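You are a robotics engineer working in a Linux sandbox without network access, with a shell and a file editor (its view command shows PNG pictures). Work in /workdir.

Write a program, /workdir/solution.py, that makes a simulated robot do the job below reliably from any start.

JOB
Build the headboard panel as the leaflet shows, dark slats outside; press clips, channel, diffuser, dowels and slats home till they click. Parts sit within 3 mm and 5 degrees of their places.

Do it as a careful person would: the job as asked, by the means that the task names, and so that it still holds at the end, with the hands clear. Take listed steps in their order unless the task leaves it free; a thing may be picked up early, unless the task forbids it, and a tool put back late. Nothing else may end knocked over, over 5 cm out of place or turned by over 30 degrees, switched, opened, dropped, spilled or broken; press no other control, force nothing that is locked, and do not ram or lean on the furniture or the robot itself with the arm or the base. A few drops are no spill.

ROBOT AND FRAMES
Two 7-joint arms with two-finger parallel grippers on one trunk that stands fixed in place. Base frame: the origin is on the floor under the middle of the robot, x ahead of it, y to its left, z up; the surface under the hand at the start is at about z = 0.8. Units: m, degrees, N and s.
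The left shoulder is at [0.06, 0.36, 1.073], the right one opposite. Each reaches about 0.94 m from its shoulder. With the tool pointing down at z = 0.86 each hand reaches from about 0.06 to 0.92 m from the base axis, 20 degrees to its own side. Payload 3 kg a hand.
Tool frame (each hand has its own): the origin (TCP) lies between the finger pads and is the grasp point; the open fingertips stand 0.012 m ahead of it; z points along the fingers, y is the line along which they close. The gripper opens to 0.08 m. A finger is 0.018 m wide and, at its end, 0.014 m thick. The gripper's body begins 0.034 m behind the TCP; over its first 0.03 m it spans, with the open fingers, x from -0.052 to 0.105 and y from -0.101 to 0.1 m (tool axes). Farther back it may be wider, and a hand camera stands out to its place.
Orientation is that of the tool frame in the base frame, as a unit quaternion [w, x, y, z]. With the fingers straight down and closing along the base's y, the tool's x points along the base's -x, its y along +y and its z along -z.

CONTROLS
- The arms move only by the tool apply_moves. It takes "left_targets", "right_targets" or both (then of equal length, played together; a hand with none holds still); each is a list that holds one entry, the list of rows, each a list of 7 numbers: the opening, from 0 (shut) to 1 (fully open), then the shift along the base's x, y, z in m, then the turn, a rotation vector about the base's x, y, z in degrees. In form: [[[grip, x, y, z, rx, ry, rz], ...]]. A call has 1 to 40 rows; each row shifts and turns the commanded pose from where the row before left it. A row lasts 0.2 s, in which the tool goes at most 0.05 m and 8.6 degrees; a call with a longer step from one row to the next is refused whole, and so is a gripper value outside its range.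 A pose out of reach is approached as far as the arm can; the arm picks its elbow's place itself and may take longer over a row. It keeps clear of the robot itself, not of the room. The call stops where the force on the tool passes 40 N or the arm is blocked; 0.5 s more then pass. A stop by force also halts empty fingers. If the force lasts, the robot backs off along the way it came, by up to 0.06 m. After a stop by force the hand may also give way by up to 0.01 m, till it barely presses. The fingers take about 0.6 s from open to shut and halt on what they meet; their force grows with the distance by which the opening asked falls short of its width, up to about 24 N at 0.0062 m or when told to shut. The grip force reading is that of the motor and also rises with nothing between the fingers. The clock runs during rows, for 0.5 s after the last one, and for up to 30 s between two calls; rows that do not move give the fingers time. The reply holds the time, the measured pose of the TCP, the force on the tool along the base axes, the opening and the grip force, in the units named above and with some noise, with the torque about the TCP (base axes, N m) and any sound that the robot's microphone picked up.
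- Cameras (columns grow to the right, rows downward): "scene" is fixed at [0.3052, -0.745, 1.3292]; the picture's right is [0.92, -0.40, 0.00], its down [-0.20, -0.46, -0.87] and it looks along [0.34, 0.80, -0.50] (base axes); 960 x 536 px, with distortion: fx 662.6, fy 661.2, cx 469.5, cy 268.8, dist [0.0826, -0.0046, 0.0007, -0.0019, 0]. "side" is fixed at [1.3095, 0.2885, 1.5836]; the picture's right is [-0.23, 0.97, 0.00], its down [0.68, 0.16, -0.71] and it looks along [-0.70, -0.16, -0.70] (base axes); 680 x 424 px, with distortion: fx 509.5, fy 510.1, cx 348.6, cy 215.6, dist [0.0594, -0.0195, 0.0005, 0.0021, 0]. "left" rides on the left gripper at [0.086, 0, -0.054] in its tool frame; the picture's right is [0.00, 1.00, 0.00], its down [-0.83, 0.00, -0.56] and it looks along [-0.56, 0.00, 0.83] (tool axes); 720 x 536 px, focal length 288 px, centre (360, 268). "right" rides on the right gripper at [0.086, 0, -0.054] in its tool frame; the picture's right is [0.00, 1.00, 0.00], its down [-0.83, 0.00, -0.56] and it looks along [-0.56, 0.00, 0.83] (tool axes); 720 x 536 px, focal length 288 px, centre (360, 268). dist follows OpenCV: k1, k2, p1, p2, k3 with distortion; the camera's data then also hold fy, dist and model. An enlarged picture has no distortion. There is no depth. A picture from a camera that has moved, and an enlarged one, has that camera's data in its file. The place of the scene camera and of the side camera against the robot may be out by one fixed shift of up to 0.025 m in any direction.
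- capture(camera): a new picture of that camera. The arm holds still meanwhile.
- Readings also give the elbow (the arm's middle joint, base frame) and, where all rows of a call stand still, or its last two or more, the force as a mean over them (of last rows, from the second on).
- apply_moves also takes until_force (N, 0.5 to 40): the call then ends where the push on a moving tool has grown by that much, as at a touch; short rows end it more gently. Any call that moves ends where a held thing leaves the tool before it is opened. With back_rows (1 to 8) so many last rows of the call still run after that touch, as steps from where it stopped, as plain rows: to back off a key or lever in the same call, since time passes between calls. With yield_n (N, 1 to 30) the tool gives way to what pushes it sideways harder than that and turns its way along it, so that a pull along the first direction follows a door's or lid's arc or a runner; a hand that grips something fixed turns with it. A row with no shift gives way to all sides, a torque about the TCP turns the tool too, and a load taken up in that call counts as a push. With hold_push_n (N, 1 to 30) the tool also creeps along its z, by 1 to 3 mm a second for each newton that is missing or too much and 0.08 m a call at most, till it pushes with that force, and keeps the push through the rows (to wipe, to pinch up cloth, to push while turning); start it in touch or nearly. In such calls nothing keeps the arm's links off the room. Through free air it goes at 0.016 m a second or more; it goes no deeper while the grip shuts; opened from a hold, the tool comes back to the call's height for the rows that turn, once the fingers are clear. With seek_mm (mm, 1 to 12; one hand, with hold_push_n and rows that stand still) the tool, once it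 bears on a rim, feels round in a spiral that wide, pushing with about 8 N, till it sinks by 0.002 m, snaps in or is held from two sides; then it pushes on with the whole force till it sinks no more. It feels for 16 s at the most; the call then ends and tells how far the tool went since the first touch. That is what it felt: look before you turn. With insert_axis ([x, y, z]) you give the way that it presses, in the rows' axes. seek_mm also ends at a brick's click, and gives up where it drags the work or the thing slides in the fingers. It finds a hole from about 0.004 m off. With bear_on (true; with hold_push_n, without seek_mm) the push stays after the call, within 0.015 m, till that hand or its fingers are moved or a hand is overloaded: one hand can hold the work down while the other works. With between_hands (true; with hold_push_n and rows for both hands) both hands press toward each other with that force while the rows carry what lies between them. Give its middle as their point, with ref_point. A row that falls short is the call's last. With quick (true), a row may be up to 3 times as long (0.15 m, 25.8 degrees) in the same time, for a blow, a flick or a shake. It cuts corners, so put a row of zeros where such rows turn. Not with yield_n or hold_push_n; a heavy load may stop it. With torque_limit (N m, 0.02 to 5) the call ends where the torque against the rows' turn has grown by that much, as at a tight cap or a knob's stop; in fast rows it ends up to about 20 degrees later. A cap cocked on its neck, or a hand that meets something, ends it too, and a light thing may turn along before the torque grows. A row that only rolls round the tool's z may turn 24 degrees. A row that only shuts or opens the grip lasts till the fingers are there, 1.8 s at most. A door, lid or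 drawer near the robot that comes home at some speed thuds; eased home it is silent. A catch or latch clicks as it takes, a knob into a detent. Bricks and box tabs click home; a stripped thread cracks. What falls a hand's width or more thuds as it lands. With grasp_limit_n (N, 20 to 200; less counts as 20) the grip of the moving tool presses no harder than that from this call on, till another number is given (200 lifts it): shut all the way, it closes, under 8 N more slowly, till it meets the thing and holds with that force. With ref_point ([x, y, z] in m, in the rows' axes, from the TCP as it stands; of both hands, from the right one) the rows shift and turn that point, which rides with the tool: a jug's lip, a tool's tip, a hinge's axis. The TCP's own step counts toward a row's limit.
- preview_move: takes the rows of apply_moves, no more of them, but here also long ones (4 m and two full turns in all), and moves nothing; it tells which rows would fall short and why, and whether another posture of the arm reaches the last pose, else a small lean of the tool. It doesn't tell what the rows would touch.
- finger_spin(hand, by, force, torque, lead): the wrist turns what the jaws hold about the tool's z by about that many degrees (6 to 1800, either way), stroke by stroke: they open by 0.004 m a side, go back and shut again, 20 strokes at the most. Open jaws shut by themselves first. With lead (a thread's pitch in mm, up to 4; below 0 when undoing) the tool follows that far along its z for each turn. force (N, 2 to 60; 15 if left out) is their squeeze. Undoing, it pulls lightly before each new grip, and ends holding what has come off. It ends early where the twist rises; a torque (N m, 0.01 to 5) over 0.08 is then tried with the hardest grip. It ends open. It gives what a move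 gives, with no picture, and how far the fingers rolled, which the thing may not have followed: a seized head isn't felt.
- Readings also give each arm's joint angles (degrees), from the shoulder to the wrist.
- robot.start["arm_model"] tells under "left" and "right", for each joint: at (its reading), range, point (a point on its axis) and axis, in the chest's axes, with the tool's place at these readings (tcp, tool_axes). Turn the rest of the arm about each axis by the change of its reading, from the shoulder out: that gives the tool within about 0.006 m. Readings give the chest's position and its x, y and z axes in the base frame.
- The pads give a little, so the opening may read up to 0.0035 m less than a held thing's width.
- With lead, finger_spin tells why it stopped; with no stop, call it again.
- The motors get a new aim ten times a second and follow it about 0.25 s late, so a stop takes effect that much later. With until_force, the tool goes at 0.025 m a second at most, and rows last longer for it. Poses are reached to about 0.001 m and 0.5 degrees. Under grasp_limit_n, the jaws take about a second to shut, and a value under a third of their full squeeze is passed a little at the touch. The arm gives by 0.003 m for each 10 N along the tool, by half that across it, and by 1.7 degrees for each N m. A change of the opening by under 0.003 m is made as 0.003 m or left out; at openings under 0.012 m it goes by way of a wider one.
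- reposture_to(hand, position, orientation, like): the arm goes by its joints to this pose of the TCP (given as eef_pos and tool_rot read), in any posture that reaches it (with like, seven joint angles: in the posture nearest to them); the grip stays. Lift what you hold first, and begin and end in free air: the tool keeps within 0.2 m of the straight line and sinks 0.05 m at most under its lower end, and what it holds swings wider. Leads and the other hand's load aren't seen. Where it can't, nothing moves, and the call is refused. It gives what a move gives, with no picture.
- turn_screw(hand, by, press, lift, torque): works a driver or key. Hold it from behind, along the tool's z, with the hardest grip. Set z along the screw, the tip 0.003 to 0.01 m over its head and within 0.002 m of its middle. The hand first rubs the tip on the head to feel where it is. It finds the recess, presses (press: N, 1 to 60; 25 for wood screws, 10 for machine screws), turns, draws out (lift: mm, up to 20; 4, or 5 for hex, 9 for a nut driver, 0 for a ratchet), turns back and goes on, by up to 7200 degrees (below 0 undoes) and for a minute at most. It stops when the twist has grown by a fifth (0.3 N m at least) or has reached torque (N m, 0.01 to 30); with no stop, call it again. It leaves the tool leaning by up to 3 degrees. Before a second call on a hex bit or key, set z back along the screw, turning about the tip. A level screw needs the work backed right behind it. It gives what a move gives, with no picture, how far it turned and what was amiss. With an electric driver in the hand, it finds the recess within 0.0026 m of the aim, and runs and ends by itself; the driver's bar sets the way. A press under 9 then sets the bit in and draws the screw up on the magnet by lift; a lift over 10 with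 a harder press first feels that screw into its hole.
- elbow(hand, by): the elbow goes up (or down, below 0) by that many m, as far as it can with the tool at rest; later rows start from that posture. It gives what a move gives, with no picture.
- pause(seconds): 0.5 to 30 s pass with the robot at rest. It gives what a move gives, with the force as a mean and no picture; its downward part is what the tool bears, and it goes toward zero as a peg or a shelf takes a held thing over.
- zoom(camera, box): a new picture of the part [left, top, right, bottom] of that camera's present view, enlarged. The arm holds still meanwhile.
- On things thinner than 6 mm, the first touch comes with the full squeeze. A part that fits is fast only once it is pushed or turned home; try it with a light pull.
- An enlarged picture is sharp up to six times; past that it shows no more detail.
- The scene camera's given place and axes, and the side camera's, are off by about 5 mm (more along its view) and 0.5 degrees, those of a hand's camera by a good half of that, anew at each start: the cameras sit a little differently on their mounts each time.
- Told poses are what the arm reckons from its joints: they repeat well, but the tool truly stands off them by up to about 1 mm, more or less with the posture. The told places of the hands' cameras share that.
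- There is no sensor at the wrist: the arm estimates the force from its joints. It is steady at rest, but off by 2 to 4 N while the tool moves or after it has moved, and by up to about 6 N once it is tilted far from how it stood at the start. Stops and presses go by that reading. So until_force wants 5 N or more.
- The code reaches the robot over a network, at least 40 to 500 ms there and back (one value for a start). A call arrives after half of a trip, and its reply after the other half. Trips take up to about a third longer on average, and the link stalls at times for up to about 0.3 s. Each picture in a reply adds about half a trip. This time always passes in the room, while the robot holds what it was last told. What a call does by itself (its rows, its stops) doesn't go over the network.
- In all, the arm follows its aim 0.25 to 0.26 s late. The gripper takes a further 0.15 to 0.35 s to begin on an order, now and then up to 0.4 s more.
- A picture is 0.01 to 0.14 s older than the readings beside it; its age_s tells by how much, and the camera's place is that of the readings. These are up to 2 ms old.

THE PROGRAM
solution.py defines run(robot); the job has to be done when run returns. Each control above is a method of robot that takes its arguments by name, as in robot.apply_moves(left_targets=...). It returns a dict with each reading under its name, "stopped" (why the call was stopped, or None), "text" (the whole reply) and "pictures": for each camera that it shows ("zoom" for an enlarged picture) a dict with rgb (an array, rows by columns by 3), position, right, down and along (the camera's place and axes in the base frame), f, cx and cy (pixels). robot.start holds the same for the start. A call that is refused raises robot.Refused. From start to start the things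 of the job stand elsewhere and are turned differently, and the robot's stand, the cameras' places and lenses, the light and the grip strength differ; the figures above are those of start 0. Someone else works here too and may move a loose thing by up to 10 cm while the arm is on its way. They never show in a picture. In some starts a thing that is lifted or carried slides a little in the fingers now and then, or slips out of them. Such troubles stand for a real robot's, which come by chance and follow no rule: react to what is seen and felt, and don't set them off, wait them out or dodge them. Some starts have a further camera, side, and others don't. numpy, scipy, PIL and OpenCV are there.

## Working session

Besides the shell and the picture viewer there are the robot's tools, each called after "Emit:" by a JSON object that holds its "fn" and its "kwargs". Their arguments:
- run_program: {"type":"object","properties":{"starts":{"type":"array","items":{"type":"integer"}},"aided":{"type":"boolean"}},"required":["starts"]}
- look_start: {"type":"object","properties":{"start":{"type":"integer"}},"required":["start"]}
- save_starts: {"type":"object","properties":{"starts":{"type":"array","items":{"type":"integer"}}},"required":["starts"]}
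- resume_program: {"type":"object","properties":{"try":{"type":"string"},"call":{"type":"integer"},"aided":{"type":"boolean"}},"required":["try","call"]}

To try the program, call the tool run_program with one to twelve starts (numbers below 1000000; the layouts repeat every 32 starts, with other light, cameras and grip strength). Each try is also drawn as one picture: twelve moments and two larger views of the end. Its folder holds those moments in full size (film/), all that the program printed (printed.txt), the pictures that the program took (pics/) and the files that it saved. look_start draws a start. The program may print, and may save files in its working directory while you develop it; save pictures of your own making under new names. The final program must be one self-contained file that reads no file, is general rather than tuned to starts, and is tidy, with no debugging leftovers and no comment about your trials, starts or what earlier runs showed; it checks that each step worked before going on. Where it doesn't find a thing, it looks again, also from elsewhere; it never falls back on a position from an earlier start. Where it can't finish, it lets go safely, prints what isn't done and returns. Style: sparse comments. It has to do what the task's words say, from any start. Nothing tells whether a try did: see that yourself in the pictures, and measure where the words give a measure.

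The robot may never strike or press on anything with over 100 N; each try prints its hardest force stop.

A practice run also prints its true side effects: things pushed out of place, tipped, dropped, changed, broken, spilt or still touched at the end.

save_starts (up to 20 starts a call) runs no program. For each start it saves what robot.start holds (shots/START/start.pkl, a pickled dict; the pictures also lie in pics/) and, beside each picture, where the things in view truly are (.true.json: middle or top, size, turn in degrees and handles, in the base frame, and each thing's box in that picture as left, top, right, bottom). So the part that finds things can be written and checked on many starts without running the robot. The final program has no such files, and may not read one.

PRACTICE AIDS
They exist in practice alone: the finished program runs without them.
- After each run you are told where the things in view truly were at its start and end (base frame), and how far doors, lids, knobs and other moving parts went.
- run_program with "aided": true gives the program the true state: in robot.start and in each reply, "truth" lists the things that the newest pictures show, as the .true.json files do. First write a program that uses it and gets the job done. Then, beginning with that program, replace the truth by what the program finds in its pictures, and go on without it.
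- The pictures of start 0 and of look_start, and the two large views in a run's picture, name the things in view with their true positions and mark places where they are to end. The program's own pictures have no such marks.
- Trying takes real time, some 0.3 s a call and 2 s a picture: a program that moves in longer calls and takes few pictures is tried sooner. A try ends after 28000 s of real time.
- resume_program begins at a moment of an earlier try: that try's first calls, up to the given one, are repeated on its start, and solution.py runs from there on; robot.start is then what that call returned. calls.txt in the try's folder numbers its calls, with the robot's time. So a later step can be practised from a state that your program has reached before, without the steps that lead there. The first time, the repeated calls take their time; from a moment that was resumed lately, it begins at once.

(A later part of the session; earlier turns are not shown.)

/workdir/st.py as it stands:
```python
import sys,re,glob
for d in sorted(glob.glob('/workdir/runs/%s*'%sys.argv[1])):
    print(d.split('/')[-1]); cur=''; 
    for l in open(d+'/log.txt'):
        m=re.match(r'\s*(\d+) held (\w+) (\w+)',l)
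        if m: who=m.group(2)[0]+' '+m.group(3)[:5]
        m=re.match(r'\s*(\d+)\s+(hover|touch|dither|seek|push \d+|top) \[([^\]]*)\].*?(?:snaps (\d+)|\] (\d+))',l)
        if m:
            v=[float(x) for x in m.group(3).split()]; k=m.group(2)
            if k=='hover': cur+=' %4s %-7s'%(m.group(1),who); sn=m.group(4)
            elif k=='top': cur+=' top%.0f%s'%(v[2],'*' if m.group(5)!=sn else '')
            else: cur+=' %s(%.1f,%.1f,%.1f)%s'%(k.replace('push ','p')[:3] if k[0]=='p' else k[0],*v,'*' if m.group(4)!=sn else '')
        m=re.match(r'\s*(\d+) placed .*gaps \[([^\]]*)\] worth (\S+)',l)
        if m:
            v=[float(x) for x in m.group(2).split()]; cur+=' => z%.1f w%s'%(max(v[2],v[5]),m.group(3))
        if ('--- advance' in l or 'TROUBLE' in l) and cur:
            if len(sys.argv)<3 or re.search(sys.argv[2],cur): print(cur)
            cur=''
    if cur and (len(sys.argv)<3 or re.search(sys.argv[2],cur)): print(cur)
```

```bash
cd /workdir && cp solution.py sol_021.py
for s in 72 79 77 78; do echo == $s; grep -E "TROUBLE|recover" runs/021_start$s/log.txt | cut -c1-170; done; echo; grep -vE "survey" runs/021_start96/log.txt | sed -n '/advance rail 2/,$p' | grep -vE "inspect|plan|picked" | cut -c1-150 | awk '$1<400'
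```

```text
== 72
 110 TROUBLE the right arm was stopped: stopped in row 9 (right hand): the held thing left the tool; the commanded pose is now the measured one
 236 TROUBLE the channel is not where it was
 468 TROUBLE something is in the way of the fingers at the dowel
 684 TROUBLE the grip on the dowel is not right
== 79
== 77
 692 TROUBLE the grip on the dowel is not right
== 78

  74 --- advance rail 2 cpu 23
  85 TROUBLE the right arm was stopped: stopped in row 4 (right hand): the held thing left the tool; the commanded pose is now the measured one
 118 --- advance rail 2 cpu 43
 129 held right rail [-0.2 -0.   7.8] -> [-0.2 -0.   8.2] turn [-0.   0.2 -0. ] worth 0.87
 129 board right [0.4 0.6 0.2] yaw -0.23 q 0.60
 137    hover [-0.5 -0.5 18.8] F [ 0.3  1.  -1.4] w 21.4 snaps 0 
 138    touch [-0.3 -0.5 -0.7] F [0.6 2.1 2.5] w 21.4 snaps 0 
 139    push 8 [-0.2 -0.5 -0.7] F [-0.8  0.7  7.6] w 21.4 snaps 0 
 144 board right [-0.4 -0.8  0. ] yaw -0.03 q 0.56
 144 placed rail gaps [-0.   0.8 -0.3  0.6  0.8 -0.6] worth 0.87 felt True
 144 --- advance rail 1 cpu 44
 155 set down right rail [ 0.3 -0.6 10.6] yaw -90.0 rv [-0.  0.] tilt 0
 160 --- advance rail 1 cpu 45
 172 held left rail [1.8 0.  6.9] -> [1.4 0.  7.4] turn [ 0.   0.  -0.1] worth 0.85
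 172 board left [ 0.9  0.6 -0.4] yaw 0.13 q 0.61
 180    hover [-0.1 -0.2 18.7] F [ 0.1 -1.4 -0.8] w 21.4 snaps 0 
 181    touch [-0.2 -0.2  0.2] F [-3.5  0.5  2.7] w 21.4 snaps 0 
 182    push 8 [-0.2 -0.2  0.2] F [-3.7 -1.   6.4] w 21.4 snaps 0 
 187 board left [-0.7 -0.4  0. ] yaw 0.17 q 0.53
 187 placed rail gaps [ 0.2  0.3 -0.2  0.8  0.3  0.3] worth 0.87 felt True
 187 --- advance clip 2 cpu 46
 201 held right clip [ 0.3 -0.   7.5] -> [ 0.3 -0.   8.2] turn [-0.1 -0.3  0. ] worth 0.92
 201 board right [ 0.4 -0.1 -0.4] yaw -0.08 q 0.58
 209    hover [-0.7  0.1  7.8] F [-1.2  0.9 -1.1] w 21.8 snaps 0 
 210    touch [-0.6  0.2  1.2] F [-1.7  1.   0. ] w 21.8 snaps 0 stopped in row 5 (right hand): the force on the tool changed
 211    push 14 [-0.1  0.3  0.9] F [-2.1 -0.2 14.4] w 21.8 snaps 0 
 212    push 20 [-0.3  0.1 -0.2] F [-3.8 -2.3 20.6] w 21.8 snaps 1 
 217 board right [0.1 0.1 0.1] yaw -0.08 q 0.58
 217 placed clip gaps [-0.   0.1 -0.8 -0.   0.2 -0.6] worth 0.79 felt True
 217 --- advance clip 1 cpu 50
 231 set down right clip [-44.3 -90.5  10.5] yaw 179.9 rv [0. 0.] tilt 33
 237 --- advance clip 1 cpu 54
 254 held left clip [0.1 0.  8.4] -> [-0.   0.   8.3] turn [-0.1 -0.1 -0.1] worth 0.92
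 254 board left [ 0.5  0.3 -0.1] yaw -0.06 q 0.56
 257    hover [-0.2 -0.1  7.7] F [-1.4 -1.1  0.1] w 21.8 snaps 1 
 258    touch [ 0.2 -0.4  1. ] F [-1.6  0.4  3.9] w 21.8 snaps 1 
 259    push 14 [ 0.2 -0.7  0.7] F [-1.9  0.3 14. ] w 21.8 snaps 1 
 260    push 20 [-0.4 -0.4  0. ] F [-6.5  2.8 19.7] w 21.8 snaps 2 
 265 board left [-0.1 -0.5 -0.3] yaw -0.06 q 0.51
 265 placed clip gaps [-0.2 -0.1 -0.1 -0.2 -0.2 -0.1] worth 0.75 felt True
 265 --- advance channel 1 cpu 58
 279 held right channel [-15.2   0.    8.6] -> [-15.2  -0.1   9.2] turn [-0.2  0.1  0.2] worth 0.93
 279 board right [-0.4  0.7  0.3] yaw 0.04 q 0.61
 287    hover [ 0.1 -0.2 20.9] F [ 0.1 -0.3 -0.7] w 17.0 snaps 2 
 288    touch [ 0.3 -0.5  0.3] F [-0.6 -0.7  1.6] w 17.0 snaps 2 stopped in row 12 (right hand): the force on the tool change
 289    push 14 [ 0.5 -0.4 -0.1] F [-2.4 -2.8 13.6] w 17.0 snaps 2 
 290    push 20 [ 0.6 -0.4 -0.2] F [-2.9 -2.4 20. ] w 17.0 snaps 2 
 291    push 26 [ 0.4 -0.6 -1.3] F [-3.9 -3.  25.2] w 17.0 snaps 3 
 296 board right [-0.  -0.6 -0.3] yaw 0.05 q 0.51
 296 placed channel gaps [ 0.3  0.2 -1.2  0.3  0.  -0.1] worth 0.85 felt True
 296 --- advance diode bar 1 cpu 59
 308 held right diode bar [-14.9   0.   11.7] -> [-14.5  -0.   11.6] turn [-0.1  0.2  0. ] worth 0.89
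 308 board right [ 0.4  0.5 -0. ] yaw 0.00 q 0.61
 311    hover [-0.2  0.   7.5] F [ 2.4 -0.5  0.4] w 11.2 snaps 3 
 312    touch [-0.1  0.   0. ] F [1.1 2.1 2.9] w 11.2 snaps 3 
 318 board right [-0.2  0.3  0.9] yaw 0.08 q 0.35
 318 placed diode bar gaps [-0.5  0.9  5.  -0.5  1.1  2.1] worth 0.84 felt True
 318 TROUBLE the diode bar does not sit in its place
 351 --- advance diode bar 1 cpu 70
 351 TROUBLE no diode bar is found that can be gripped
 396 --- advance diode bar 1 cpu 79
 396 TROUBLE no diode bar is found that can be gripped
```

```bash
cd /workdir && grep survey runs/021_start70/log.txt | sed -E "s/\('(dowel|pale slat|dark slat|rack)'[^)]*\),? ?//g" | cut -c1-330 | head -4; grep -vE "survey" runs/021_start70/log.txt | tail -n 14 | cut -c1-150
```

```text
  74 survey [('rail', -1, -400, -7, 0.94), ('rail', 0, -345, -7, 0.89), ('diode bar', 35, -238, -14, 0.85), ('diffuser', 35, -290, -12, 0.63), ('channel', 35, -185, -11, 0.84), ('clip', -92, -280, -10, 0.8), ('clip', -163, -174, -16, 0.74)]
 292 survey [('diffuser', 35, -289, -12, 0.77), ]
 329 survey []
 375 survey []
 375 --- advance diffuser 1 cpu 71
 375 TROUBLE no diffuser is found that can be gripped
 419 --- advance diffuser 1 cpu 86
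 419 TROUBLE no diffuser is found that can be gripped
 463 --- advance diffuser 1 cpu 96
 467 inspect right diffuser [  35.3 -288.8  -12.1] yaw -0.1 rv [-0.  0.] moved 0.9 worth 0.08 last 0.12
 467 TROUBLE the diffuser is not where it was
 501 --- advance diffuser 1 cpu 106
 505 inspect right diffuser [-167.7 -161.8   30.1] yaw 89.9 rv [ 2.4 -1.3] moved 6.4 worth 0.12 last 0.25
 505 TROUBLE the diffuser is not where it was
 539 --- advance diffuser 1 cpu 116
 539 TROUBLE no diffuser is found that can be gripped
 583 --- advance diffuser 1 cpu 129
 583 TROUBLE no diffuser is found that can be gripped
```

```bash
cd /workdir && ls && wc -l src/*.py && ls runs | tail -20
```

```text
__pycache__
build.sh
cal1.py
cal2.py
cal3.py
cal4.py
cal5.py
calib_0.pkl
calib_2.pkl
dev.py
dims.py
dims2.py
dry.py
ed.py
ex1.py
ex2.py
ex3.py
ex4.py
ex5.py
ex6.py
ex7.py
ex_head.py
ex_util.py
kin.py
lay.py
lg.sh
lib.py
m.png
m2.png
montage.py
pics
resume.txt
runs
rv.py
shots
sol_020.py
sol_021.py
solution.py
spy.py
src
st.py
start0
sv.py
t.py
t2.py
tf.py
v1.py
v2.py
  171 src/a_core.py
  220 src/b_fit.py
  176 src/c_hand.py
  117 src/d_board.py
  241 src/e_find.py
   26 src/f_job.py
  186 src/g_plan.py
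  529 src/h_job.py
 1666 total
017_start12
017_start2
017_start7
018_start12
019_start0
019_start12
019_start2
019_start3
019_start7
019_start9
020_start64
020_start66
020_start71
020_start74
021_start70
021_start72
021_start77
021_start78
021_start79
021_start96
```

```bash
cd /workdir && cat src/a_core.py src/b_fit.py
```

```text
"""Assembles the headboard panel: rails, clips, channel, diode bar, diffuser, dowels, slats."""
from collections import namedtuple
from itertools import product

import cv2
import numpy as np
from scipy import ndimage as ndi
from scipy.optimize import least_squares
from scipy.spatial.transform import Rotation

MM = 1e-3
UP = np.array([0.0, 0.0, 1.0])
DOWN = np.diag([-1.0, 1.0, -1.0])
TIP = 12.4 * MM
LENS = np.array([0.086, 0.0, -0.054])
LENS_AXES = np.array([[0, 1, 0], [-0.82682, 0, -0.56246], [-0.56246, 0, 0.82682]]).T
WIDTH, HEIGHT = 720, 536


class Trouble(Exception):
    pass


def vec(*values):
    return np.array(values, float)


def unit(v):
    return v / np.maximum(np.linalg.norm(v, axis=-1, keepdims=True), 1e-12)


def turn(rotvec):
    return Rotation.from_rotvec(rotvec, degrees=True).as_matrix()


def rotvec(R):
    return Rotation.from_matrix(R).as_rotvec(degrees=True)


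def rx(angle):
    return turn([angle, 0, 0])


def ry(angle):
    return turn([0, angle, 0])


def rz(angle):
    return turn([0, 0, angle])


def wrap(angle, period=360.0):
    return (angle + period / 2) % period - period / 2


def heading(v):
    return np.degrees(np.arctan2(v[1], v[0]))


def lattice(*ranges):
    return np.stack(np.meshgrid(*ranges), -1).reshape(-1, len(ranges))


def steps(reach, step):
    return np.arange(-int(reach / step), int(reach / step) + 1) * step


class Pose:
    def __init__(self, p, R=np.eye(3)):
        self.p, self.R = np.array(p, float), np.array(R, float)

    def __matmul__(self, other):
        if isinstance(other, Pose):
            return Pose(self.p + self.R @ other.p, self.R @ other.R)
        return np.asarray(other) @ self.R.T + self.p

    def inv(self):
        return Pose(-self.R.T @ self.p, self.R.T)

    def moved(self, shift):
        return Pose(self.p + shift, self.R)

    @property
    def yaw(self):
        return heading(self.R[:, 0])


def downward(p, yaw=0.0, tilt=0.0):
    """Tool pose with the fingers down; a positive tilt lifts the camera."""
    return Pose(p, rz(yaw) @ ry(tilt) @ DOWN)


class View:
    """A hand camera's picture together with the pose of that hand."""

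    def __init__(self, picture, tool, hand):
        self.rgb = picture["rgb"]
        self.f, self.centre = picture["f"], vec(picture["cx"], picture["cy"]) - 0.5
        self.tool, self.opening, self.neutral = tool, hand.width, hand.neutral
        self.camera = tool @ hand.mount
        self.cache = {}

    def project(self, points):
        q = (points - self.camera.p) @ self.camera.R
        depth = np.maximum(q[..., 2], 1e-3)
        return self.centre + self.f * q[..., :2] / depth[..., None], depth

    def inside(self, uv, margin=2):
        return ((uv > margin) & (uv < vec(WIDTH, HEIGHT) - 1 - margin)).all(-1)

    def ray(self, uv):
        d = (np.asarray(uv, float) - self.centre) / self.f
        return np.concatenate([d, np.ones_like(d[..., :1])], -1) @ self.camera.R.T

    def on_level(self, uv, z):
        d = self.ray(uv)
        return self.camera.p + d * (z - self.camera.p[2]) / d[..., 2:]

    def smooth(self, sigma):
        key = round(max(float(sigma), 0.6), 1)
        if key not in self.cache:
            self.cache[key] = cv2.GaussianBlur(self.rgb.astype(np.float32), (0, 0), key)
        return self.cache[key]

    def likeness(self, shape, uv, shade=0.0):
        """How well the colours at these pixels suit the part, from 0 to 1; it may be darker by the shade."""
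        gaps = tones(sample(self.smooth(0.7), uv)) - self.neutral - shape.tone
        gaps[..., 0] -= np.clip(gaps[..., 0], -shade, 0)
        return np.exp(-0.1 * ((gaps / shape.spread) ** 2).sum(-1) ** 1.5)

    def strokes(self, radius):
        """Edge strength in eight directions, spread over the radius in pixels."""
        key = ("strokes", int(max(round(radius), 1)))
        if key not in self.cache:
            sigma = max(key[1] / 3, 1)
            a, b = edge_field(self.smooth(sigma), 0.1 / sigma ** 0.5)
            kernel = cv2.getStructuringElement(cv2.MORPH_ELLIPSE, (2 * key[1] + 1,) * 2)
            layers = (np.maximum(a * np.cos(t) + b * np.sin(t), 0) ** 3 / (a * a + b * b + 1e-6)
                      for t in np.arange(8, dtype=np.float32) * np.float32(np.pi / 4))
            self.cache[key] = np.array([cv2.GaussianBlur(cv2.dilate(m, kernel), (0, 0), key[1] / 2) for m in layers])
        return self.cache[key]


def tones(rgb):
    """Brightness, warmth and yellowness."""
    return np.log(rgb + 4) @ np.float32([[0, 1, -0.5], [1, 0, 1], [0, -1, -0.5]])


def edge_field(rgb, faint):
    """Cosine and sine of twice the edges' direction, scaled by their strength (at most 1)."""
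    root = np.sqrt(rgb + 4)
    du, dv = (cv2.Sobel(root, -1, *order, scale=1 / 8) for order in ((1, 0), (0, 1)))
    ones = np.ones(3, np.float32)
    a, b = (du * du - dv * dv) @ ones, 2 * (du * dv) @ ones
    scale = np.hypot(a, b) + faint ** 2
    return a / scale, b / scale


def sample(image, uv):
    flat = uv.reshape(-1, 2).astype(np.float32)
    count = len(flat)
    flat = np.resize(flat, (count // 1024 + 1, 1024, 2))
    out = cv2.remap(image, flat, None, cv2.INTER_LINEAR, borderMode=cv2.BORDER_REPLICATE)
    return out.reshape((-1,) + image.shape[2:])[:count].reshape(uv.shape[:-1] + image.shape[2:])


def level_grid(low, high, step, z):
    xs, ys = np.arange(low[0], high[0], step), np.arange(low[1], high[1], step)
    return np.stack([*np.meshgrid(xs, ys, indexing="ij"), np.full((len(xs), len(ys)), z)], -1)


def blocked(points, eye, middles, halves):
    """Whether the line of sight from each point to the eye passes through one of the boxes."""
    if not len(middles):
        return np.zeros(len(points), bool)
    d = (eye - points)[:, None]
    d = np.where(abs(d) < 1e-9, 1e-9, d)
    a, b = (middles - halves - points[:, None]) / d, (middles + halves - points[:, None]) / d
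    enter, leave = np.minimum(a, b).max(-1), np.maximum(a, b).min(-1)
    return ((enter < leave) & (leave > 0) & (enter < 1)).any(1)


def behind_fingers(view, points, margin=0.3 * MM):
    w = view.opening / 2 / MM
    boxes = MM * np.array([box for s in (-1, 1) for box in (
        (0, s * (w + 7), 2, 9, 6.6, 8), (0, s * (w + 12), -10, 9.5, 6, 4), (0, s * (w + 18), -26, 11, 10, 12))]
                          + [(0, 0, -70, 30, 101, 36)])
    local = view.tool.inv()
    return blocked(local @ points, local @ view.camera.p, boxes[:, :3], boxes[:, 3:] + margin)


class Shape:
    """Edge model in mm, x along the part: boxes with rounded edges, holes along z, or a rod."""

    def __init__(self, name, size, boxes=None, bevel=0.3, holes=(), rod=False, tone=(0, 0, 0), spread=(.3, .13, .04)):
        self.name, self.size, self.rod = name, MM * vec(*size), rod
        self.tone, self.spread = np.float32(tone), np.float32(spread)
        boxes = np.reshape([(0, 0, 0, *size, bevel)] if boxes is None else boxes, (-1, 7)) * MM
        self.middles, self.halves, self.bevels = boxes[:, :3], boxes[:, 3:6] / 2, boxes[:, 6]
        self.holes = np.reshape(holes, (-1, 5)) * MM
        self.corners = np.array([[x, y, z] for x in (-.5, .5) for y in (-.5, .5) for z in (-.5, .5)]) * self.size
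        rows = []
        for middle, half, radius in zip(self.middles, self.halves, self.bevels):
            for along, a, b in (np.roll(np.eye(3), -k, 0) for k in range(3)):
                reach = half @ along - radius
                count = int(np.clip(np.sqrt(abs(reach) / MM) * 3, 0, 30))
                for t in (np.arange(count) + 0.5) / count * 2 - 1:
                    for u, v in ((a, b), (a, -b), (-a, b), (-a, -b)):
                        core = middle + along * t * reach + (u + v) * (half - radius)
                        rows.append([*core, *along, *u, *v, radius])
        self.rows = np.reshape(rows, (-1, 13))

    def edges(self, eye):
        """Points and directions of the edges seen from the eye, in the part's frame."""
        if self.rod:
            return self.rod_edges(eye)
        core, along, u, v, radius = np.split(self.rows, [3, 6, 9, 12], 1)
        fu, fv = ((eye - core) * u).sum(1, keepdims=True), ((eye - core) * v).sum(1, keepdims=True)
        crease = (fu > 0) & (fv > 0)
        normal = unit(np.where(crease, u + v, abs(fv) * u + abs(fu) * v))
        keep = (((fu > 0) | (fv > 0)) & ~(crease & (radius > 1.5 * MM)))[:, 0]
        points, along = (core + radius * normal)[keep], along[keep]
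        outside = points + 0.3 * MM * normal[keep]
        for x, y, radius, low, high in self.holes:
            ring, tangent = circle(20)
            ring = vec(x, y, high if eye[2] > 0 else low) + radius * ring
            points, along = np.r_[points, ring], np.r_[along, tangent]
            outside = np.r_[outside, ring + 0.3 * MM * np.sign(eye[2]) * UP]
        seen = ~blocked(outside, eye, self.middles, self.halves - 0.3 * self.bevels[:, None])
        return points[seen], along[seen]

    def rod_edges(self, eye):
        half, radius, chamfer = self.size[0] / 2, self.size[1] / 2, self.bevels[0]
        across = vec(0, eye[1], eye[2])
        cosine = min(radius / np.linalg.norm(across), 1.0)
        toward = unit(across)
        aside = np.cross([1, 0, 0], toward) * np.sqrt(1 - cosine ** 2)
        xs = np.linspace(-1, 1, 12)[:, None] * vec(half - 2 * chamfer, 0, 0)
        points = [xs + radius * (cosine * toward + s * aside) for s in (-1, 1)]
        along = [np.tile(vec(1, 0, 0), (24, 1))]
        ring, tangent = (np.roll(a, 1, 1) for a in circle(24))
        for s in (-1, 1):
            for x, r, flat in ((half, radius - chamfer, True), (half - chamfer, radius, False)):
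                rim = vec(s * x, 0, 0) + r * ring
                sight = unit(eye - rim)
                end, side = s * sight[:, 0], (sight * ring).sum(1)
                seen = (end + side > 0) & (end < 0) if flat else (end + side > 0) != (side > 0)
                seen |= flat & (end > 0)
                points.append(rim[seen])
                along.append(tangent[seen])
        return np.concatenate(points), np.concatenate(along)


def circle(count):
    a = np.linspace(0, 2 * np.pi, count, endpoint=False)
    return np.stack([np.cos(a), np.sin(a), 0 * a], -1), np.stack([-np.sin(a), np.cos(a), 0 * a], -1)


def seek_edges(view, points, along, reach):
    """For each model point the nearest strong edge across it: its pixel, normal and weight."""
    uv, depth = view.project(points)
    tangent = unit(view.project(points + 0.1 * MM * along)[0] - uv)
    normal = tangent[:, ::-1] * [1, -1]
    scale = view.f / depth
    span = np.maximum(reach * scale, 2.5)
    steps = np.linspace(-1, 1, 21)
    sigma = max(np.median(span) / 8, 0.8)
    line = uv[:, None] + normal[:, None] * (span[:, None] * steps)[..., None]
    image = view.smooth(2 ** (round(2 * np.log2(sigma)) / 2))
    colour = sum(sample(image, line + tangent[:, None] * k * 1.5 * sigma) for k in (-1, 0, 1)) / 3 + 4
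    colour = colour ** 1.5 / (3 * colour.mean(1, keepdims=True))
    slope = np.linalg.norm(np.gradient(colour, axis=1), axis=-1) * (10 * sigma / span)[:, None]
    peak = (slope[:, 1:-1] >= slope[:, :-2]) & (slope[:, 1:-1] >= slope[:, 2:])
    k = 1 + (peak * slope[:, 1:-1] * np.exp(-1.5 * steps[1:-1] ** 2)).argmax(1)
    a, b, c = (slope[np.arange(len(k)), k + d] for d in (-1, 0, 1))
    offset = (steps[k] + 0.1 * np.clip((a - c) / (2 * (a - 2 * b + c) - 1e-9), -0.5, 0.5)) * span
    weight = peak.any(1) * b ** 2 / (b ** 2 + 0.12 ** 2) * view.inside(line[:, 0]) * view.inside(line[:, -1])
    return uv + normal * offset[:, None], normal, weight


class Thing:
    def __init__(self, shape, pose, worth=1.0):
        self.shape, self.pose, self.worth, self.moved = shape, pose, worth, False

    @property
    def top(self):
        return (self.pose @ self.shape.corners)[:, 2].max()

    def distance(self, points):
        """Distance of the points from the thing's hull, below zero inside."""
        gaps = abs(self.pose.inv() @ points)
        if self.shape.rod:
            gaps = np.stack([gaps[..., 0], np.hypot(gaps[..., 1], gaps[..., 2])], -1)
        gaps = gaps - self.shape.size[:gaps.shape[-1]] / 2
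        return np.linalg.norm(np.maximum(gaps, 0), axis=-1) + np.minimum(gaps.max(-1), 0)

    def hides(self, points, eye, margin=-0.5 * MM):
        local = self.pose.inv()
        return blocked(local @ points, local @ eye, self.shape.middles, self.shape.halves + margin)

    def covers(self, points, margin=0.0):
        """Whether the points lie over or under the thing."""
        outline = cv2.convexHull(np.float32(self.pose @ self.shape.corners)[:, :2].copy())[:, 0]
        inward = unit(np.roll(outline, -1, 0) - outline)[:, ::-1] * [-1, 1]
        return (points[..., :2] @ inward.T - (outline * inward).sum(1) > -margin).all(-1)


def in_sight(view, points, others=()):
    seen = view.inside(view.project(points)[0], 4) & ~behind_fingers(view, points)
    for thing in others:
        seen &= ~thing.hides(points, view.camera.p)
    return seen


def visible_edges(shape, pose, view, others=()):
    points, along = shape.edges(pose.inv() @ view.camera.p)
    points, along = pose @ points, along @ pose.R.T
    seen = in_sight(view, points, others)
    return points[seen], along[seen]


def support(shape, pose, views, blur, shifts=np.zeros((1, 3)), others=()):
    """Share of the edges that the pictures show, for each shift; edges along and across count alike."""
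    sums, counts = np.zeros((2, len(shifts))), np.zeros((2, 1))
    for view in views:
        points, along = visible_edges(shape, pose, view, others)
        if len(points) < 5:
            continue
        uv, depth = view.project(points)
        du, dv = (view.project(points + 0.1 * MM * along)[0] - uv).T
        layer = np.round(np.arctan2(du, -dv) / (np.pi / 8)).astype(int) % 8
        u, v = np.round(view.project(points + shifts[:, None])[0]).astype(int).T
        found = view.strokes(blur * view.f / np.median(depth))[layer[:, None], v.clip(0, HEIGHT - 1), u.clip(0, WIDTH - 1)]
        lengthwise = abs(along @ pose.R[:, 0]) > 0.999
        sums += [found[lengthwise].sum(0), found[~lengthwise].sum(0)]
        counts += [[lengthwise.sum()], [(~lengthwise).sum()]]
    return (sums / (counts + 2)).mean(0)


def fit_pose(shape, pose, views, reaches=(3, 1.5, 0.8, 0.5), slack=(20, 20, 20, 20, 20, 20), others=()):
    """Refines a pose on the pictures' edges; slack (mm, degrees, own axes) ties it to where it began.

    Returns the pose and the share of the model's edges that were found.
    """
    prior = pose
    stiffness = np.diag(1 / vec(*slack) ** 2)
    quality = 0.0
    for reach in np.repeat(reaches, 2):
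        J, gaps, weights = [], [], []
        for view in views:
            points, along = visible_edges(shape, pose, view, others)
            if len(points) < 5:
                continue
            target, normal, weight = seek_edges(view, points, along, reach * MM)
            uv, depth = view.project(points)
            slant = ((uv - view.centre) * normal).sum(1, keepdims=True) / view.f
            push = np.c_[normal, -slant] @ view.camera.R.T @ prior.R
            lever = (points - pose.p) @ prior.R / MM
            J.append(np.c_[push, np.radians(np.cross(lever, push))])
            gaps.append(((target - uv) * normal).sum(1) * depth / view.f / MM)
            weights.append(weight)
        if not J:
            return pose, 0.0
        J, gaps, weights = map(np.concatenate, (J, gaps, weights))
        drift = np.r_[(pose.p - prior.p) @ prior.R / MM, rotvec(prior.R.T @ pose.R)]
        step = np.zeros(6)
        for _ in range(4):
            w = weights / (1 + ((gaps - J @ step) / (0.35 * reach)) ** 2) / (0.6 * reach) ** 2
            step = np.linalg.solve(J.T @ (w[:, None] * J) + stiffness, J.T @ (w * gaps) - stiffness @ drift)
        pose = Pose(pose.p + prior.R @ step[:3] * MM, turn(prior.R @ step[3:]) @ pose.R)
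        quality = np.mean(weights * np.exp(-((gaps - J @ step) / max(0.4, reach / 2)) ** 2))
    return pose, quality


RAIL = Shape("rail", (250, 22, 22), holes=[(x, 0, 3.7, -11, 11) for x in (-78, 78)], tone=(-.17, .82, .02))
CLIP = Shape("clip", (15.8, 22.6, 15.8), [(0, 0, -6.05, 15.75, 18.9, 3.6, 0.15), (0, -10.38, 0, 15.75, 1.85, 15.7, 0.15),
                                          (0, 10.38, 0, 15.75, 1.85, 15.7, 0.15)], holes=[(0, 0, 3.5, -7.85, -4.25)],
             tone=(0, .07, -.02), spread=(.7, .12, .04))
CHANNEL = Shape("channel", (190, 18, 15), [(0, 0, -6.6, 190, 14.4, 1.8, 0.4), (0, -8.1, 0, 190, 1.8, 15, 0.5),
                                           (0, 8.1, 0, 190, 1.8, 15, 0.5)], tone=(.1, 0, -.03), spread=(.6, .2, .04))
BAR = Shape("diode bar", (186, 12, 8), [(0, 0, 0, 186, 12.3, 8, 1)] + [(15 * k - 82.5, 0, 4.6, 5.2, 5.2, 0, 0) for k in range(12)],
            tone=(.55, 1.3, .38), spread=(.3, .5, .18))
DIFFUSER = Shape("diffuser", (190, 18, 13), [(0, 0, 1.3, 190, 18, 10.4, 3.2), (0, 0, -4, 188, 13.8, 5, 1.0)],
                 tone=(.73, .19, 0), spread=(.2, .07, .03))
DOWEL = Shape("dowel", (30, 10, 10), bevel=1.25, rod=True, tone=(.25, .76, .07), spread=(.4, .13, .04))
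PALE = Shape("pale slat", (190, 30, 18), holes=[(x, 0, 5.7, -9, 9) for x in (-60, 60)], tone=(.35, .79, .10))
DARK = Shape("dark slat", (190, 30, 18), holes=[(x, 0, 5.7, -9, 9) for x in (-60, 60)], tone=(-.55, .55, -.07),
             spread=(.3, .16, .045))
RACK = Shape("rack", (265, 25.5, 10), holes=[(34 * k - 119, 0, 5.5, -5, 5) for k in range(8)], tone=(.38, .74, .07))
```

```bash
cd /workdir && cat src/c_hand.py src/d_board.py
```

```text
class Hand:
    """One arm; keeps track of its commanded pose and of its camera's mount."""
    snaps = 0

    def __init__(self, robot, name):
        self.robot, self.name = robot, name
        self.side = 1 if name == "left" else -1
        self.shoulder = vec(*robot.start["chest position"]) + robot.start["arm_model"][name]["point"][0]
        self.mount = Pose(LENS, LENS_AXES)
        self.grip, self.neutral = 1.0, np.zeros(3)
        self.board = self.load = None
        self.read(robot.start)
        self.aim = self.pose

    def read(self, reply):
        w, x, y, z = reply[self.name + "_tool_rot"]
        self.pose = Pose(reply[self.name + "_eef_pos"], Rotation.from_quat([x, y, z, w]).as_matrix())
        self.width = reply[self.name + "_gripper_width"]
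        self.force = vec(*reply[self.name + "_wrist_force"])
        self.joints = reply[self.name + "_joint angles"]
        self.stopped = reply["stopped"]
        Hand.snaps += "snap" in reply["text"].partition("heard")[2]

    def azimuth(self, p):
        return heading(p - self.shoulder)

    def roll_for(self, p, yaw):
        """Angle of the last joint with the fingers down at this place."""
        return self.side * (yaw - self.azimuth(p))

    @property
    def yaw(self):
        rough = self.azimuth(self.pose.p) + self.side * self.joints[6]
        return rough + wrap(heading(self.pose.R[:, 1]) - 90 - rough)

    def yaw_for(self, pose):
        """The pose's yaw, unwrapped into the last joint's range, or None."""
        for extra in (0, -360, 360):
            yaw = wrap(heading(pose.R[:, 1]) - 90) + extra
            if -198 < self.roll_for(pose.p, yaw) < 108:
                return yaw
        return None

    def stretch(self, pose):
        """Distance from the shoulder to the wrist; the arm is straight at 0.719 m."""
        flange = pose.p - 0.207 * pose.R[:, 2] - self.shoulder
        along = flange @ pose.R[:, 2]
        return np.hypot(np.linalg.norm(flange - along * pose.R[:, 2]) - 0.088, along)

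    def reaches(self, pose, limit=0.700):
        return self.stretch(pose) < limit and self.yaw_for(pose) is not None

    def rows_to(self, start, goal, step, yaw_change=0.0):
        swing = rotvec(goal.R @ (rz(yaw_change) @ start.R).T)
        count = int(max(1, np.ceil(np.linalg.norm(goal.p - start.p) / step),
                        np.ceil((abs(yaw_change) + np.linalg.norm(swing)) / 8)))
        rows, last = [], start.R
        for k in range(1, count + 1):
            R = rz(yaw_change * k / count) @ turn(rz(-yaw_change) @ swing * k / count) @ start.R
            rows.append([self.grip, *((goal.p - start.p) / count), *rotvec(R @ last.T)])
            last = R
        return rows

    def play(self, rows, **options):
        for first in range(0, len(rows), 40):
            part = [[float(v) for v in row] for row in rows[first:first + 40]]
            self.read(self.robot.apply_moves(**{self.name + "_targets": [part]}, **options))
            if self.stopped:
                self.aim = self.pose
                return False
            for row in part:
                self.aim = Pose(self.aim.p + row[1:4], turn(row[4:]) @ self.aim.R)
        return True

    def go(self, *goals, step=0.045):
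        """Moves along straight lines and comes to rest."""
        rows, start, yaw = [], self.aim, self.yaw
        for goal in goals:
            new_yaw = self.yaw_for(goal)
            change = 0.0 if new_yaw is None or abs(new_yaw - yaw) < 30 else new_yaw - yaw
            rows += self.rows_to(start, goal, step, change)
            start, yaw = goal, yaw if new_yaw is None else new_yaw
        if not self.play(rows + self.still(3)):
            raise Trouble("the %s arm was stopped: %s" % (self.name, self.stopped))
        if not self.is_at(goal, 2.5):
            self.aim = self.pose
            self.play(self.rows_to(self.aim, goal, 4 * MM) + self.still(2), until_force=8)
        if not self.is_at(goal, 4):
            raise Trouble("the %s arm falls short" % self.name)

    def still(self, count):
        return [[self.grip] + [0] * 6] * count

    def is_at(self, goal, tolerance):
        """Whether the tool is within so many mm and degrees of the goal."""
        return max(np.linalg.norm(self.pose.p - goal.p) / MM, np.linalg.norm(rotvec(goal.R @ self.pose.R.T))) < tolerance

    def feel(self, goal, step=3 * MM, force=7):
        """Moves slowly and stops at a touch; tells whether the way was free."""
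        return self.play(self.rows_to(self.aim, goal, step), until_force=force)

    def settle(self, goal, tolerance=0.25):
        """Nudges the arm till its reading is at the goal; the wrist moves in jerks, so a slight lean is left."""
        for _ in range(6):
            gap, twist = goal.p - self.pose.p, rotvec(goal.R @ self.pose.R.T)
            twist = twist * (abs(twist) > vec(0.8, 0.8, tolerance))
            if np.linalg.norm(gap * [1, 1, 0.3]) < tolerance * MM and not twist.any():
                break
            if not self.is_at(goal, 4) or not self.is_at(self.aim, 4):
                break
            if not self.play([[self.grip, *gap * 0.7, *twist * 0.6]], until_force=9):
                break

    def push(self, force, moves=np.zeros((7, 6)), **options):
        """Presses down through the moves; tells whether something snapped in."""
        before = self.snaps
        if self.pose.R[2, 2] > -0.998:
            options["insert_axis"] = [0.0, 0.0, -1.0]
        self.play([[self.grip, *move] for move in moves], hold_push_n=force, **options)
        self.aim = self.pose
        return self.snaps > before

    def within_reach(self, pose):
        """The pose, drawn toward the shoulder if the arm is too short for it."""
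        return pose.moved(unit((self.shoulder - pose.p) * [1, 1, 0]) * max(self.stretch(pose) - 0.70, 0))

    @property
    def inward(self):
        """The way against which the arm drifts when it presses down."""
        return unit((self.shoulder - self.pose.p) * [1, 1, 0])

    @property
    def holds(self):
        return self.grip == 0 and self.width > 3 * MM

    def repose(self, goal, leaning=False):
        """Goes to the pose by the joints, with the elbow up."""
        azimuth = -self.side * self.azimuth(goal.p)
        wrist = [65, 48, azimuth - 140] if leaning else [0, 50, self.roll_for(goal.p, self.yaw_for(goal))]
        x, y, z, w = Rotation.from_matrix(goal.R).as_quat()
        self.read(self.robot.reposture_to(hand=self.name, position=goal.p.tolist(), orientation=[w, x, y, z],
                                          like=[float(v) for v in (azimuth, 15, 0, 120, *wrist)]))
        self.aim = goal if self.is_at(goal, 2) else self.pose

    def wait(self, seconds=0.5):
        self.read(self.robot.pause(seconds=seconds))

    def set_opening(self, width):
        self.grip = float(np.clip(width / 0.08, 0, 1))
        self.play(self.still(4))

    def look(self, points=None, margin=0.0):
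        """A picture, enlarged round the given points."""
        box = None
        if points is not None:
            camera = self.pose @ self.mount
            q = (np.reshape(points, (-1, 3)) - camera.p) @ camera.R
            depth = np.maximum(q[:, 2:], 0.02)
            uv, pad = vec(WIDTH, HEIGHT) / 2 + 288.1 * q[:, :2] / depth, 288.1 * margin / depth
            low = np.clip((uv - pad).min(0), 0, [WIDTH, HEIGHT])
            high = np.clip((uv + pad).max(0), 0, [WIDTH, HEIGHT])
            share = max(((high - low) / [WIDTH, HEIGHT]).max(), 1 / 6)
            if share < 0.9:
                size = share * vec(WIDTH, HEIGHT)
                corner = np.clip((low + high - size) / 2, 0, vec(WIDTH, HEIGHT) - size)
                box = [float(v) for v in (*corner, *(corner + size))]
        if box is None:
            picture = self.robot.capture(camera=self.name)["pictures"][self.name]
        else:
            picture = self.robot.zoom(camera=self.name, box=box)["pictures"]["zoom"]
        axes = np.array([picture["right"], picture["down"], picture["along"]]).T
        view = View(picture, Pose(self.pose.p, Rotation.from_matrix(axes @ LENS_AXES.T).as_matrix()), self)
        seen(self, view)  # DEV
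        return view


RINGS = MM * np.array([[x, y, 0] for x in (-60, 60) for y in (-104, -52, 52, 104)], float)

RING_EDGES = Shape("rings", (240, 250, 0), [], holes=[(x, y, 7.8, 0, 0) for x, y, _ in RINGS / MM])


def ring_map(view, grid, step):
    radius = np.hypot(*np.mgrid[-12:13, -12:13]) * step
    size = int(10.5 * MM / step)
    template = (abs(radius - 6.7 * MM) < 1.2 * MM).astype(np.float32)[12 - size:13 + size, 12 - size:13 + size]
    uv = view.project(grid)[0]
    rgb = sample(view.smooth(0.7), uv) * view.inside(uv)[..., None]
    warm = np.pad(rgb[..., 0] - 0.6 * rgb[..., 2], size, mode="edge").astype(np.float32)
    return cv2.matchTemplate(warm, template, cv2.TM_CCOEFF_NORMED)


def find_board(view):
    """Rough pose of the board from the pattern of its eight ringed holes."""
    z, step = 0.827, 1.0 * MM
    grid = level_grid((0.25, -0.45), (0.95, 0.45), step, z)
    score = ring_map(view, grid, step)
    peaks = (score == ndi.maximum_filter(score, 15)) & (score > 0.45)
    spots = (grid[peaks] @ [1, 1j, 0])[np.argsort(-score[peaks])[:40]]
    pattern, best = RINGS @ [1, 1j, 0], (5, None, None)
    for a in spots:
        for b in spots:
            for i, j in ((0, 2), (1, 3), (4, 6), (5, 7)):
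                scale = (b - a) / (pattern[j] - pattern[i])
                if 0.85 < abs(scale) < 1.15 and scale.real > 0:
                    gaps = abs(a + (pattern - pattern[i])[:, None] * scale - spots).min(1)
                    votes = np.clip(1 - (gaps / (6 * MM)) ** 2, 0, 1).sum()
                    if votes > best[0]:
                        best = (votes, a - pattern[i] * scale, scale)
    if best[1] is None:
        return None
    _, middle, scale = best
    eye = view.camera.p
    return Pose(eye + (vec(middle.real, middle.imag, z) - eye) / abs(scale), rz(np.angle(scale, deg=True)))


def find_ring(view, guess, search=8 * MM):
    """Pixel of a ring's centre, from its outer edge, or None."""
    step, half = 0.9 * MM, search + 10 * MM
    if not view.inside(view.project(guess)[0]):
        return None
    grid = level_grid(guess - half, guess + half, step, guess[2])
    score = ring_map(view, grid, step) * (np.linalg.norm(grid - guess, axis=-1) < search)
    if score.max() < 0.5:
        return None
    centre = grid.reshape(-1, 3)[score.argmax()]
    angles = np.linspace(0, 2 * np.pi, 48, endpoint=False)
    out = np.stack([np.cos(angles), np.sin(angles), 0 * angles], -1)
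    radii = np.arange(6.3, 10.0, 0.05) * MM
    terms = np.c_[out[:, :2], np.ones(48)]
    for _ in range(3):
        uv = view.project(centre + out[:, None] * radii[:, None])[0]
        if not view.inside(uv).all():
            return None
        fall = -np.diff(ndi.gaussian_filter1d(sample(view.smooth(0.7), uv)[..., 0], 4, axis=1), axis=1)
        fall = np.maximum(fall - 0.5 * fall.max(1, keepdims=True), 0) + 1e-9
        edge = fall @ (radii[1:] + radii[:-1]) / 2 / fall.sum(1)
        fit = np.linalg.lstsq(terms, edge, rcond=None)[0]
        centre = centre + [fit[0], fit[1], 0]
    return view.project(centre)[0] if np.std(edge - terms @ fit) < 0.25 * MM else None


def finger_edges(opening):
    """Edges of the fingertips on their faces toward the camera, in the tool frame."""
    points, along = [], []
    for s in (-1, 1):
        for y in (9.25, 14.2):
            points += [(9, s * (opening / 2 / MM + y), z) for z in np.linspace(-4, 7, 8)]
            along += [(0, 0, 1)] * 8
        points += [(9, s * (opening / 2 / MM + y), 9.57) for y in np.linspace(10.2, 13, 8)]
        along += [(0, 1, 0)] * 8
    return MM * np.array(points), np.array(along, float)


def solve_mount(board, board_views, finger_views):
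    """Camera mount and board pose that explain the rings and the fingertips in the pictures."""
    rings = []
    for view in board_views:
        found = [(ring, find_ring(view, board @ ring, 14 * MM)) for ring in RINGS]
        found = [pair for pair in found if pair[1] is not None]
        if len(found) >= 4:
            rings.append((view, *map(np.array, zip(*found))))
    if len(rings) < 4:
        raise Trouble("the board's holes are not seen well enough")
    tips = []

    def errors(x):
        mount = Pose(LENS + x[:3] * MM, turn(x[3:6]) @ LENS_AXES)
        pose = Pose(board.p + x[6:9] * MM, turn(x[9:]) @ board.R)
        for view in board_views + finger_views:
            view.camera = view.tool @ mount
        out = []
        for view, points, pixels in rings:
            uv, depth = view.project(pose @ points)
            out.append(((uv - pixels) * depth[:, None] / view.f / MM).ravel())
        for view, points, pixels, normal, weight in tips:
            uv, depth = view.project(points)
            out.append(((uv - pixels) * normal).sum(1) * weight * depth / view.f / MM)
        return np.concatenate(out)

    x = least_squares(errors, np.zeros(12)).x
    for reach in (2.0, 1.0, 0.5):
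        errors(x)
        tips = []
        for view in finger_views:
            points, along = finger_edges(view.opening)
            points = view.tool @ points
            tips.append((view, points, *seek_edges(view, points, along @ view.tool.R.T, reach * MM)))
        x = least_squares(errors, x, loss="soft_l1", f_scale=0.2).x
    spread = np.median(abs(errors(x)))
    return (Pose(LENS + x[:3] * MM, turn(x[3:6]) @ LENS_AXES),
            Pose(board.p + x[6:9] * MM, rz(x[11]) @ board.R), spread)
```

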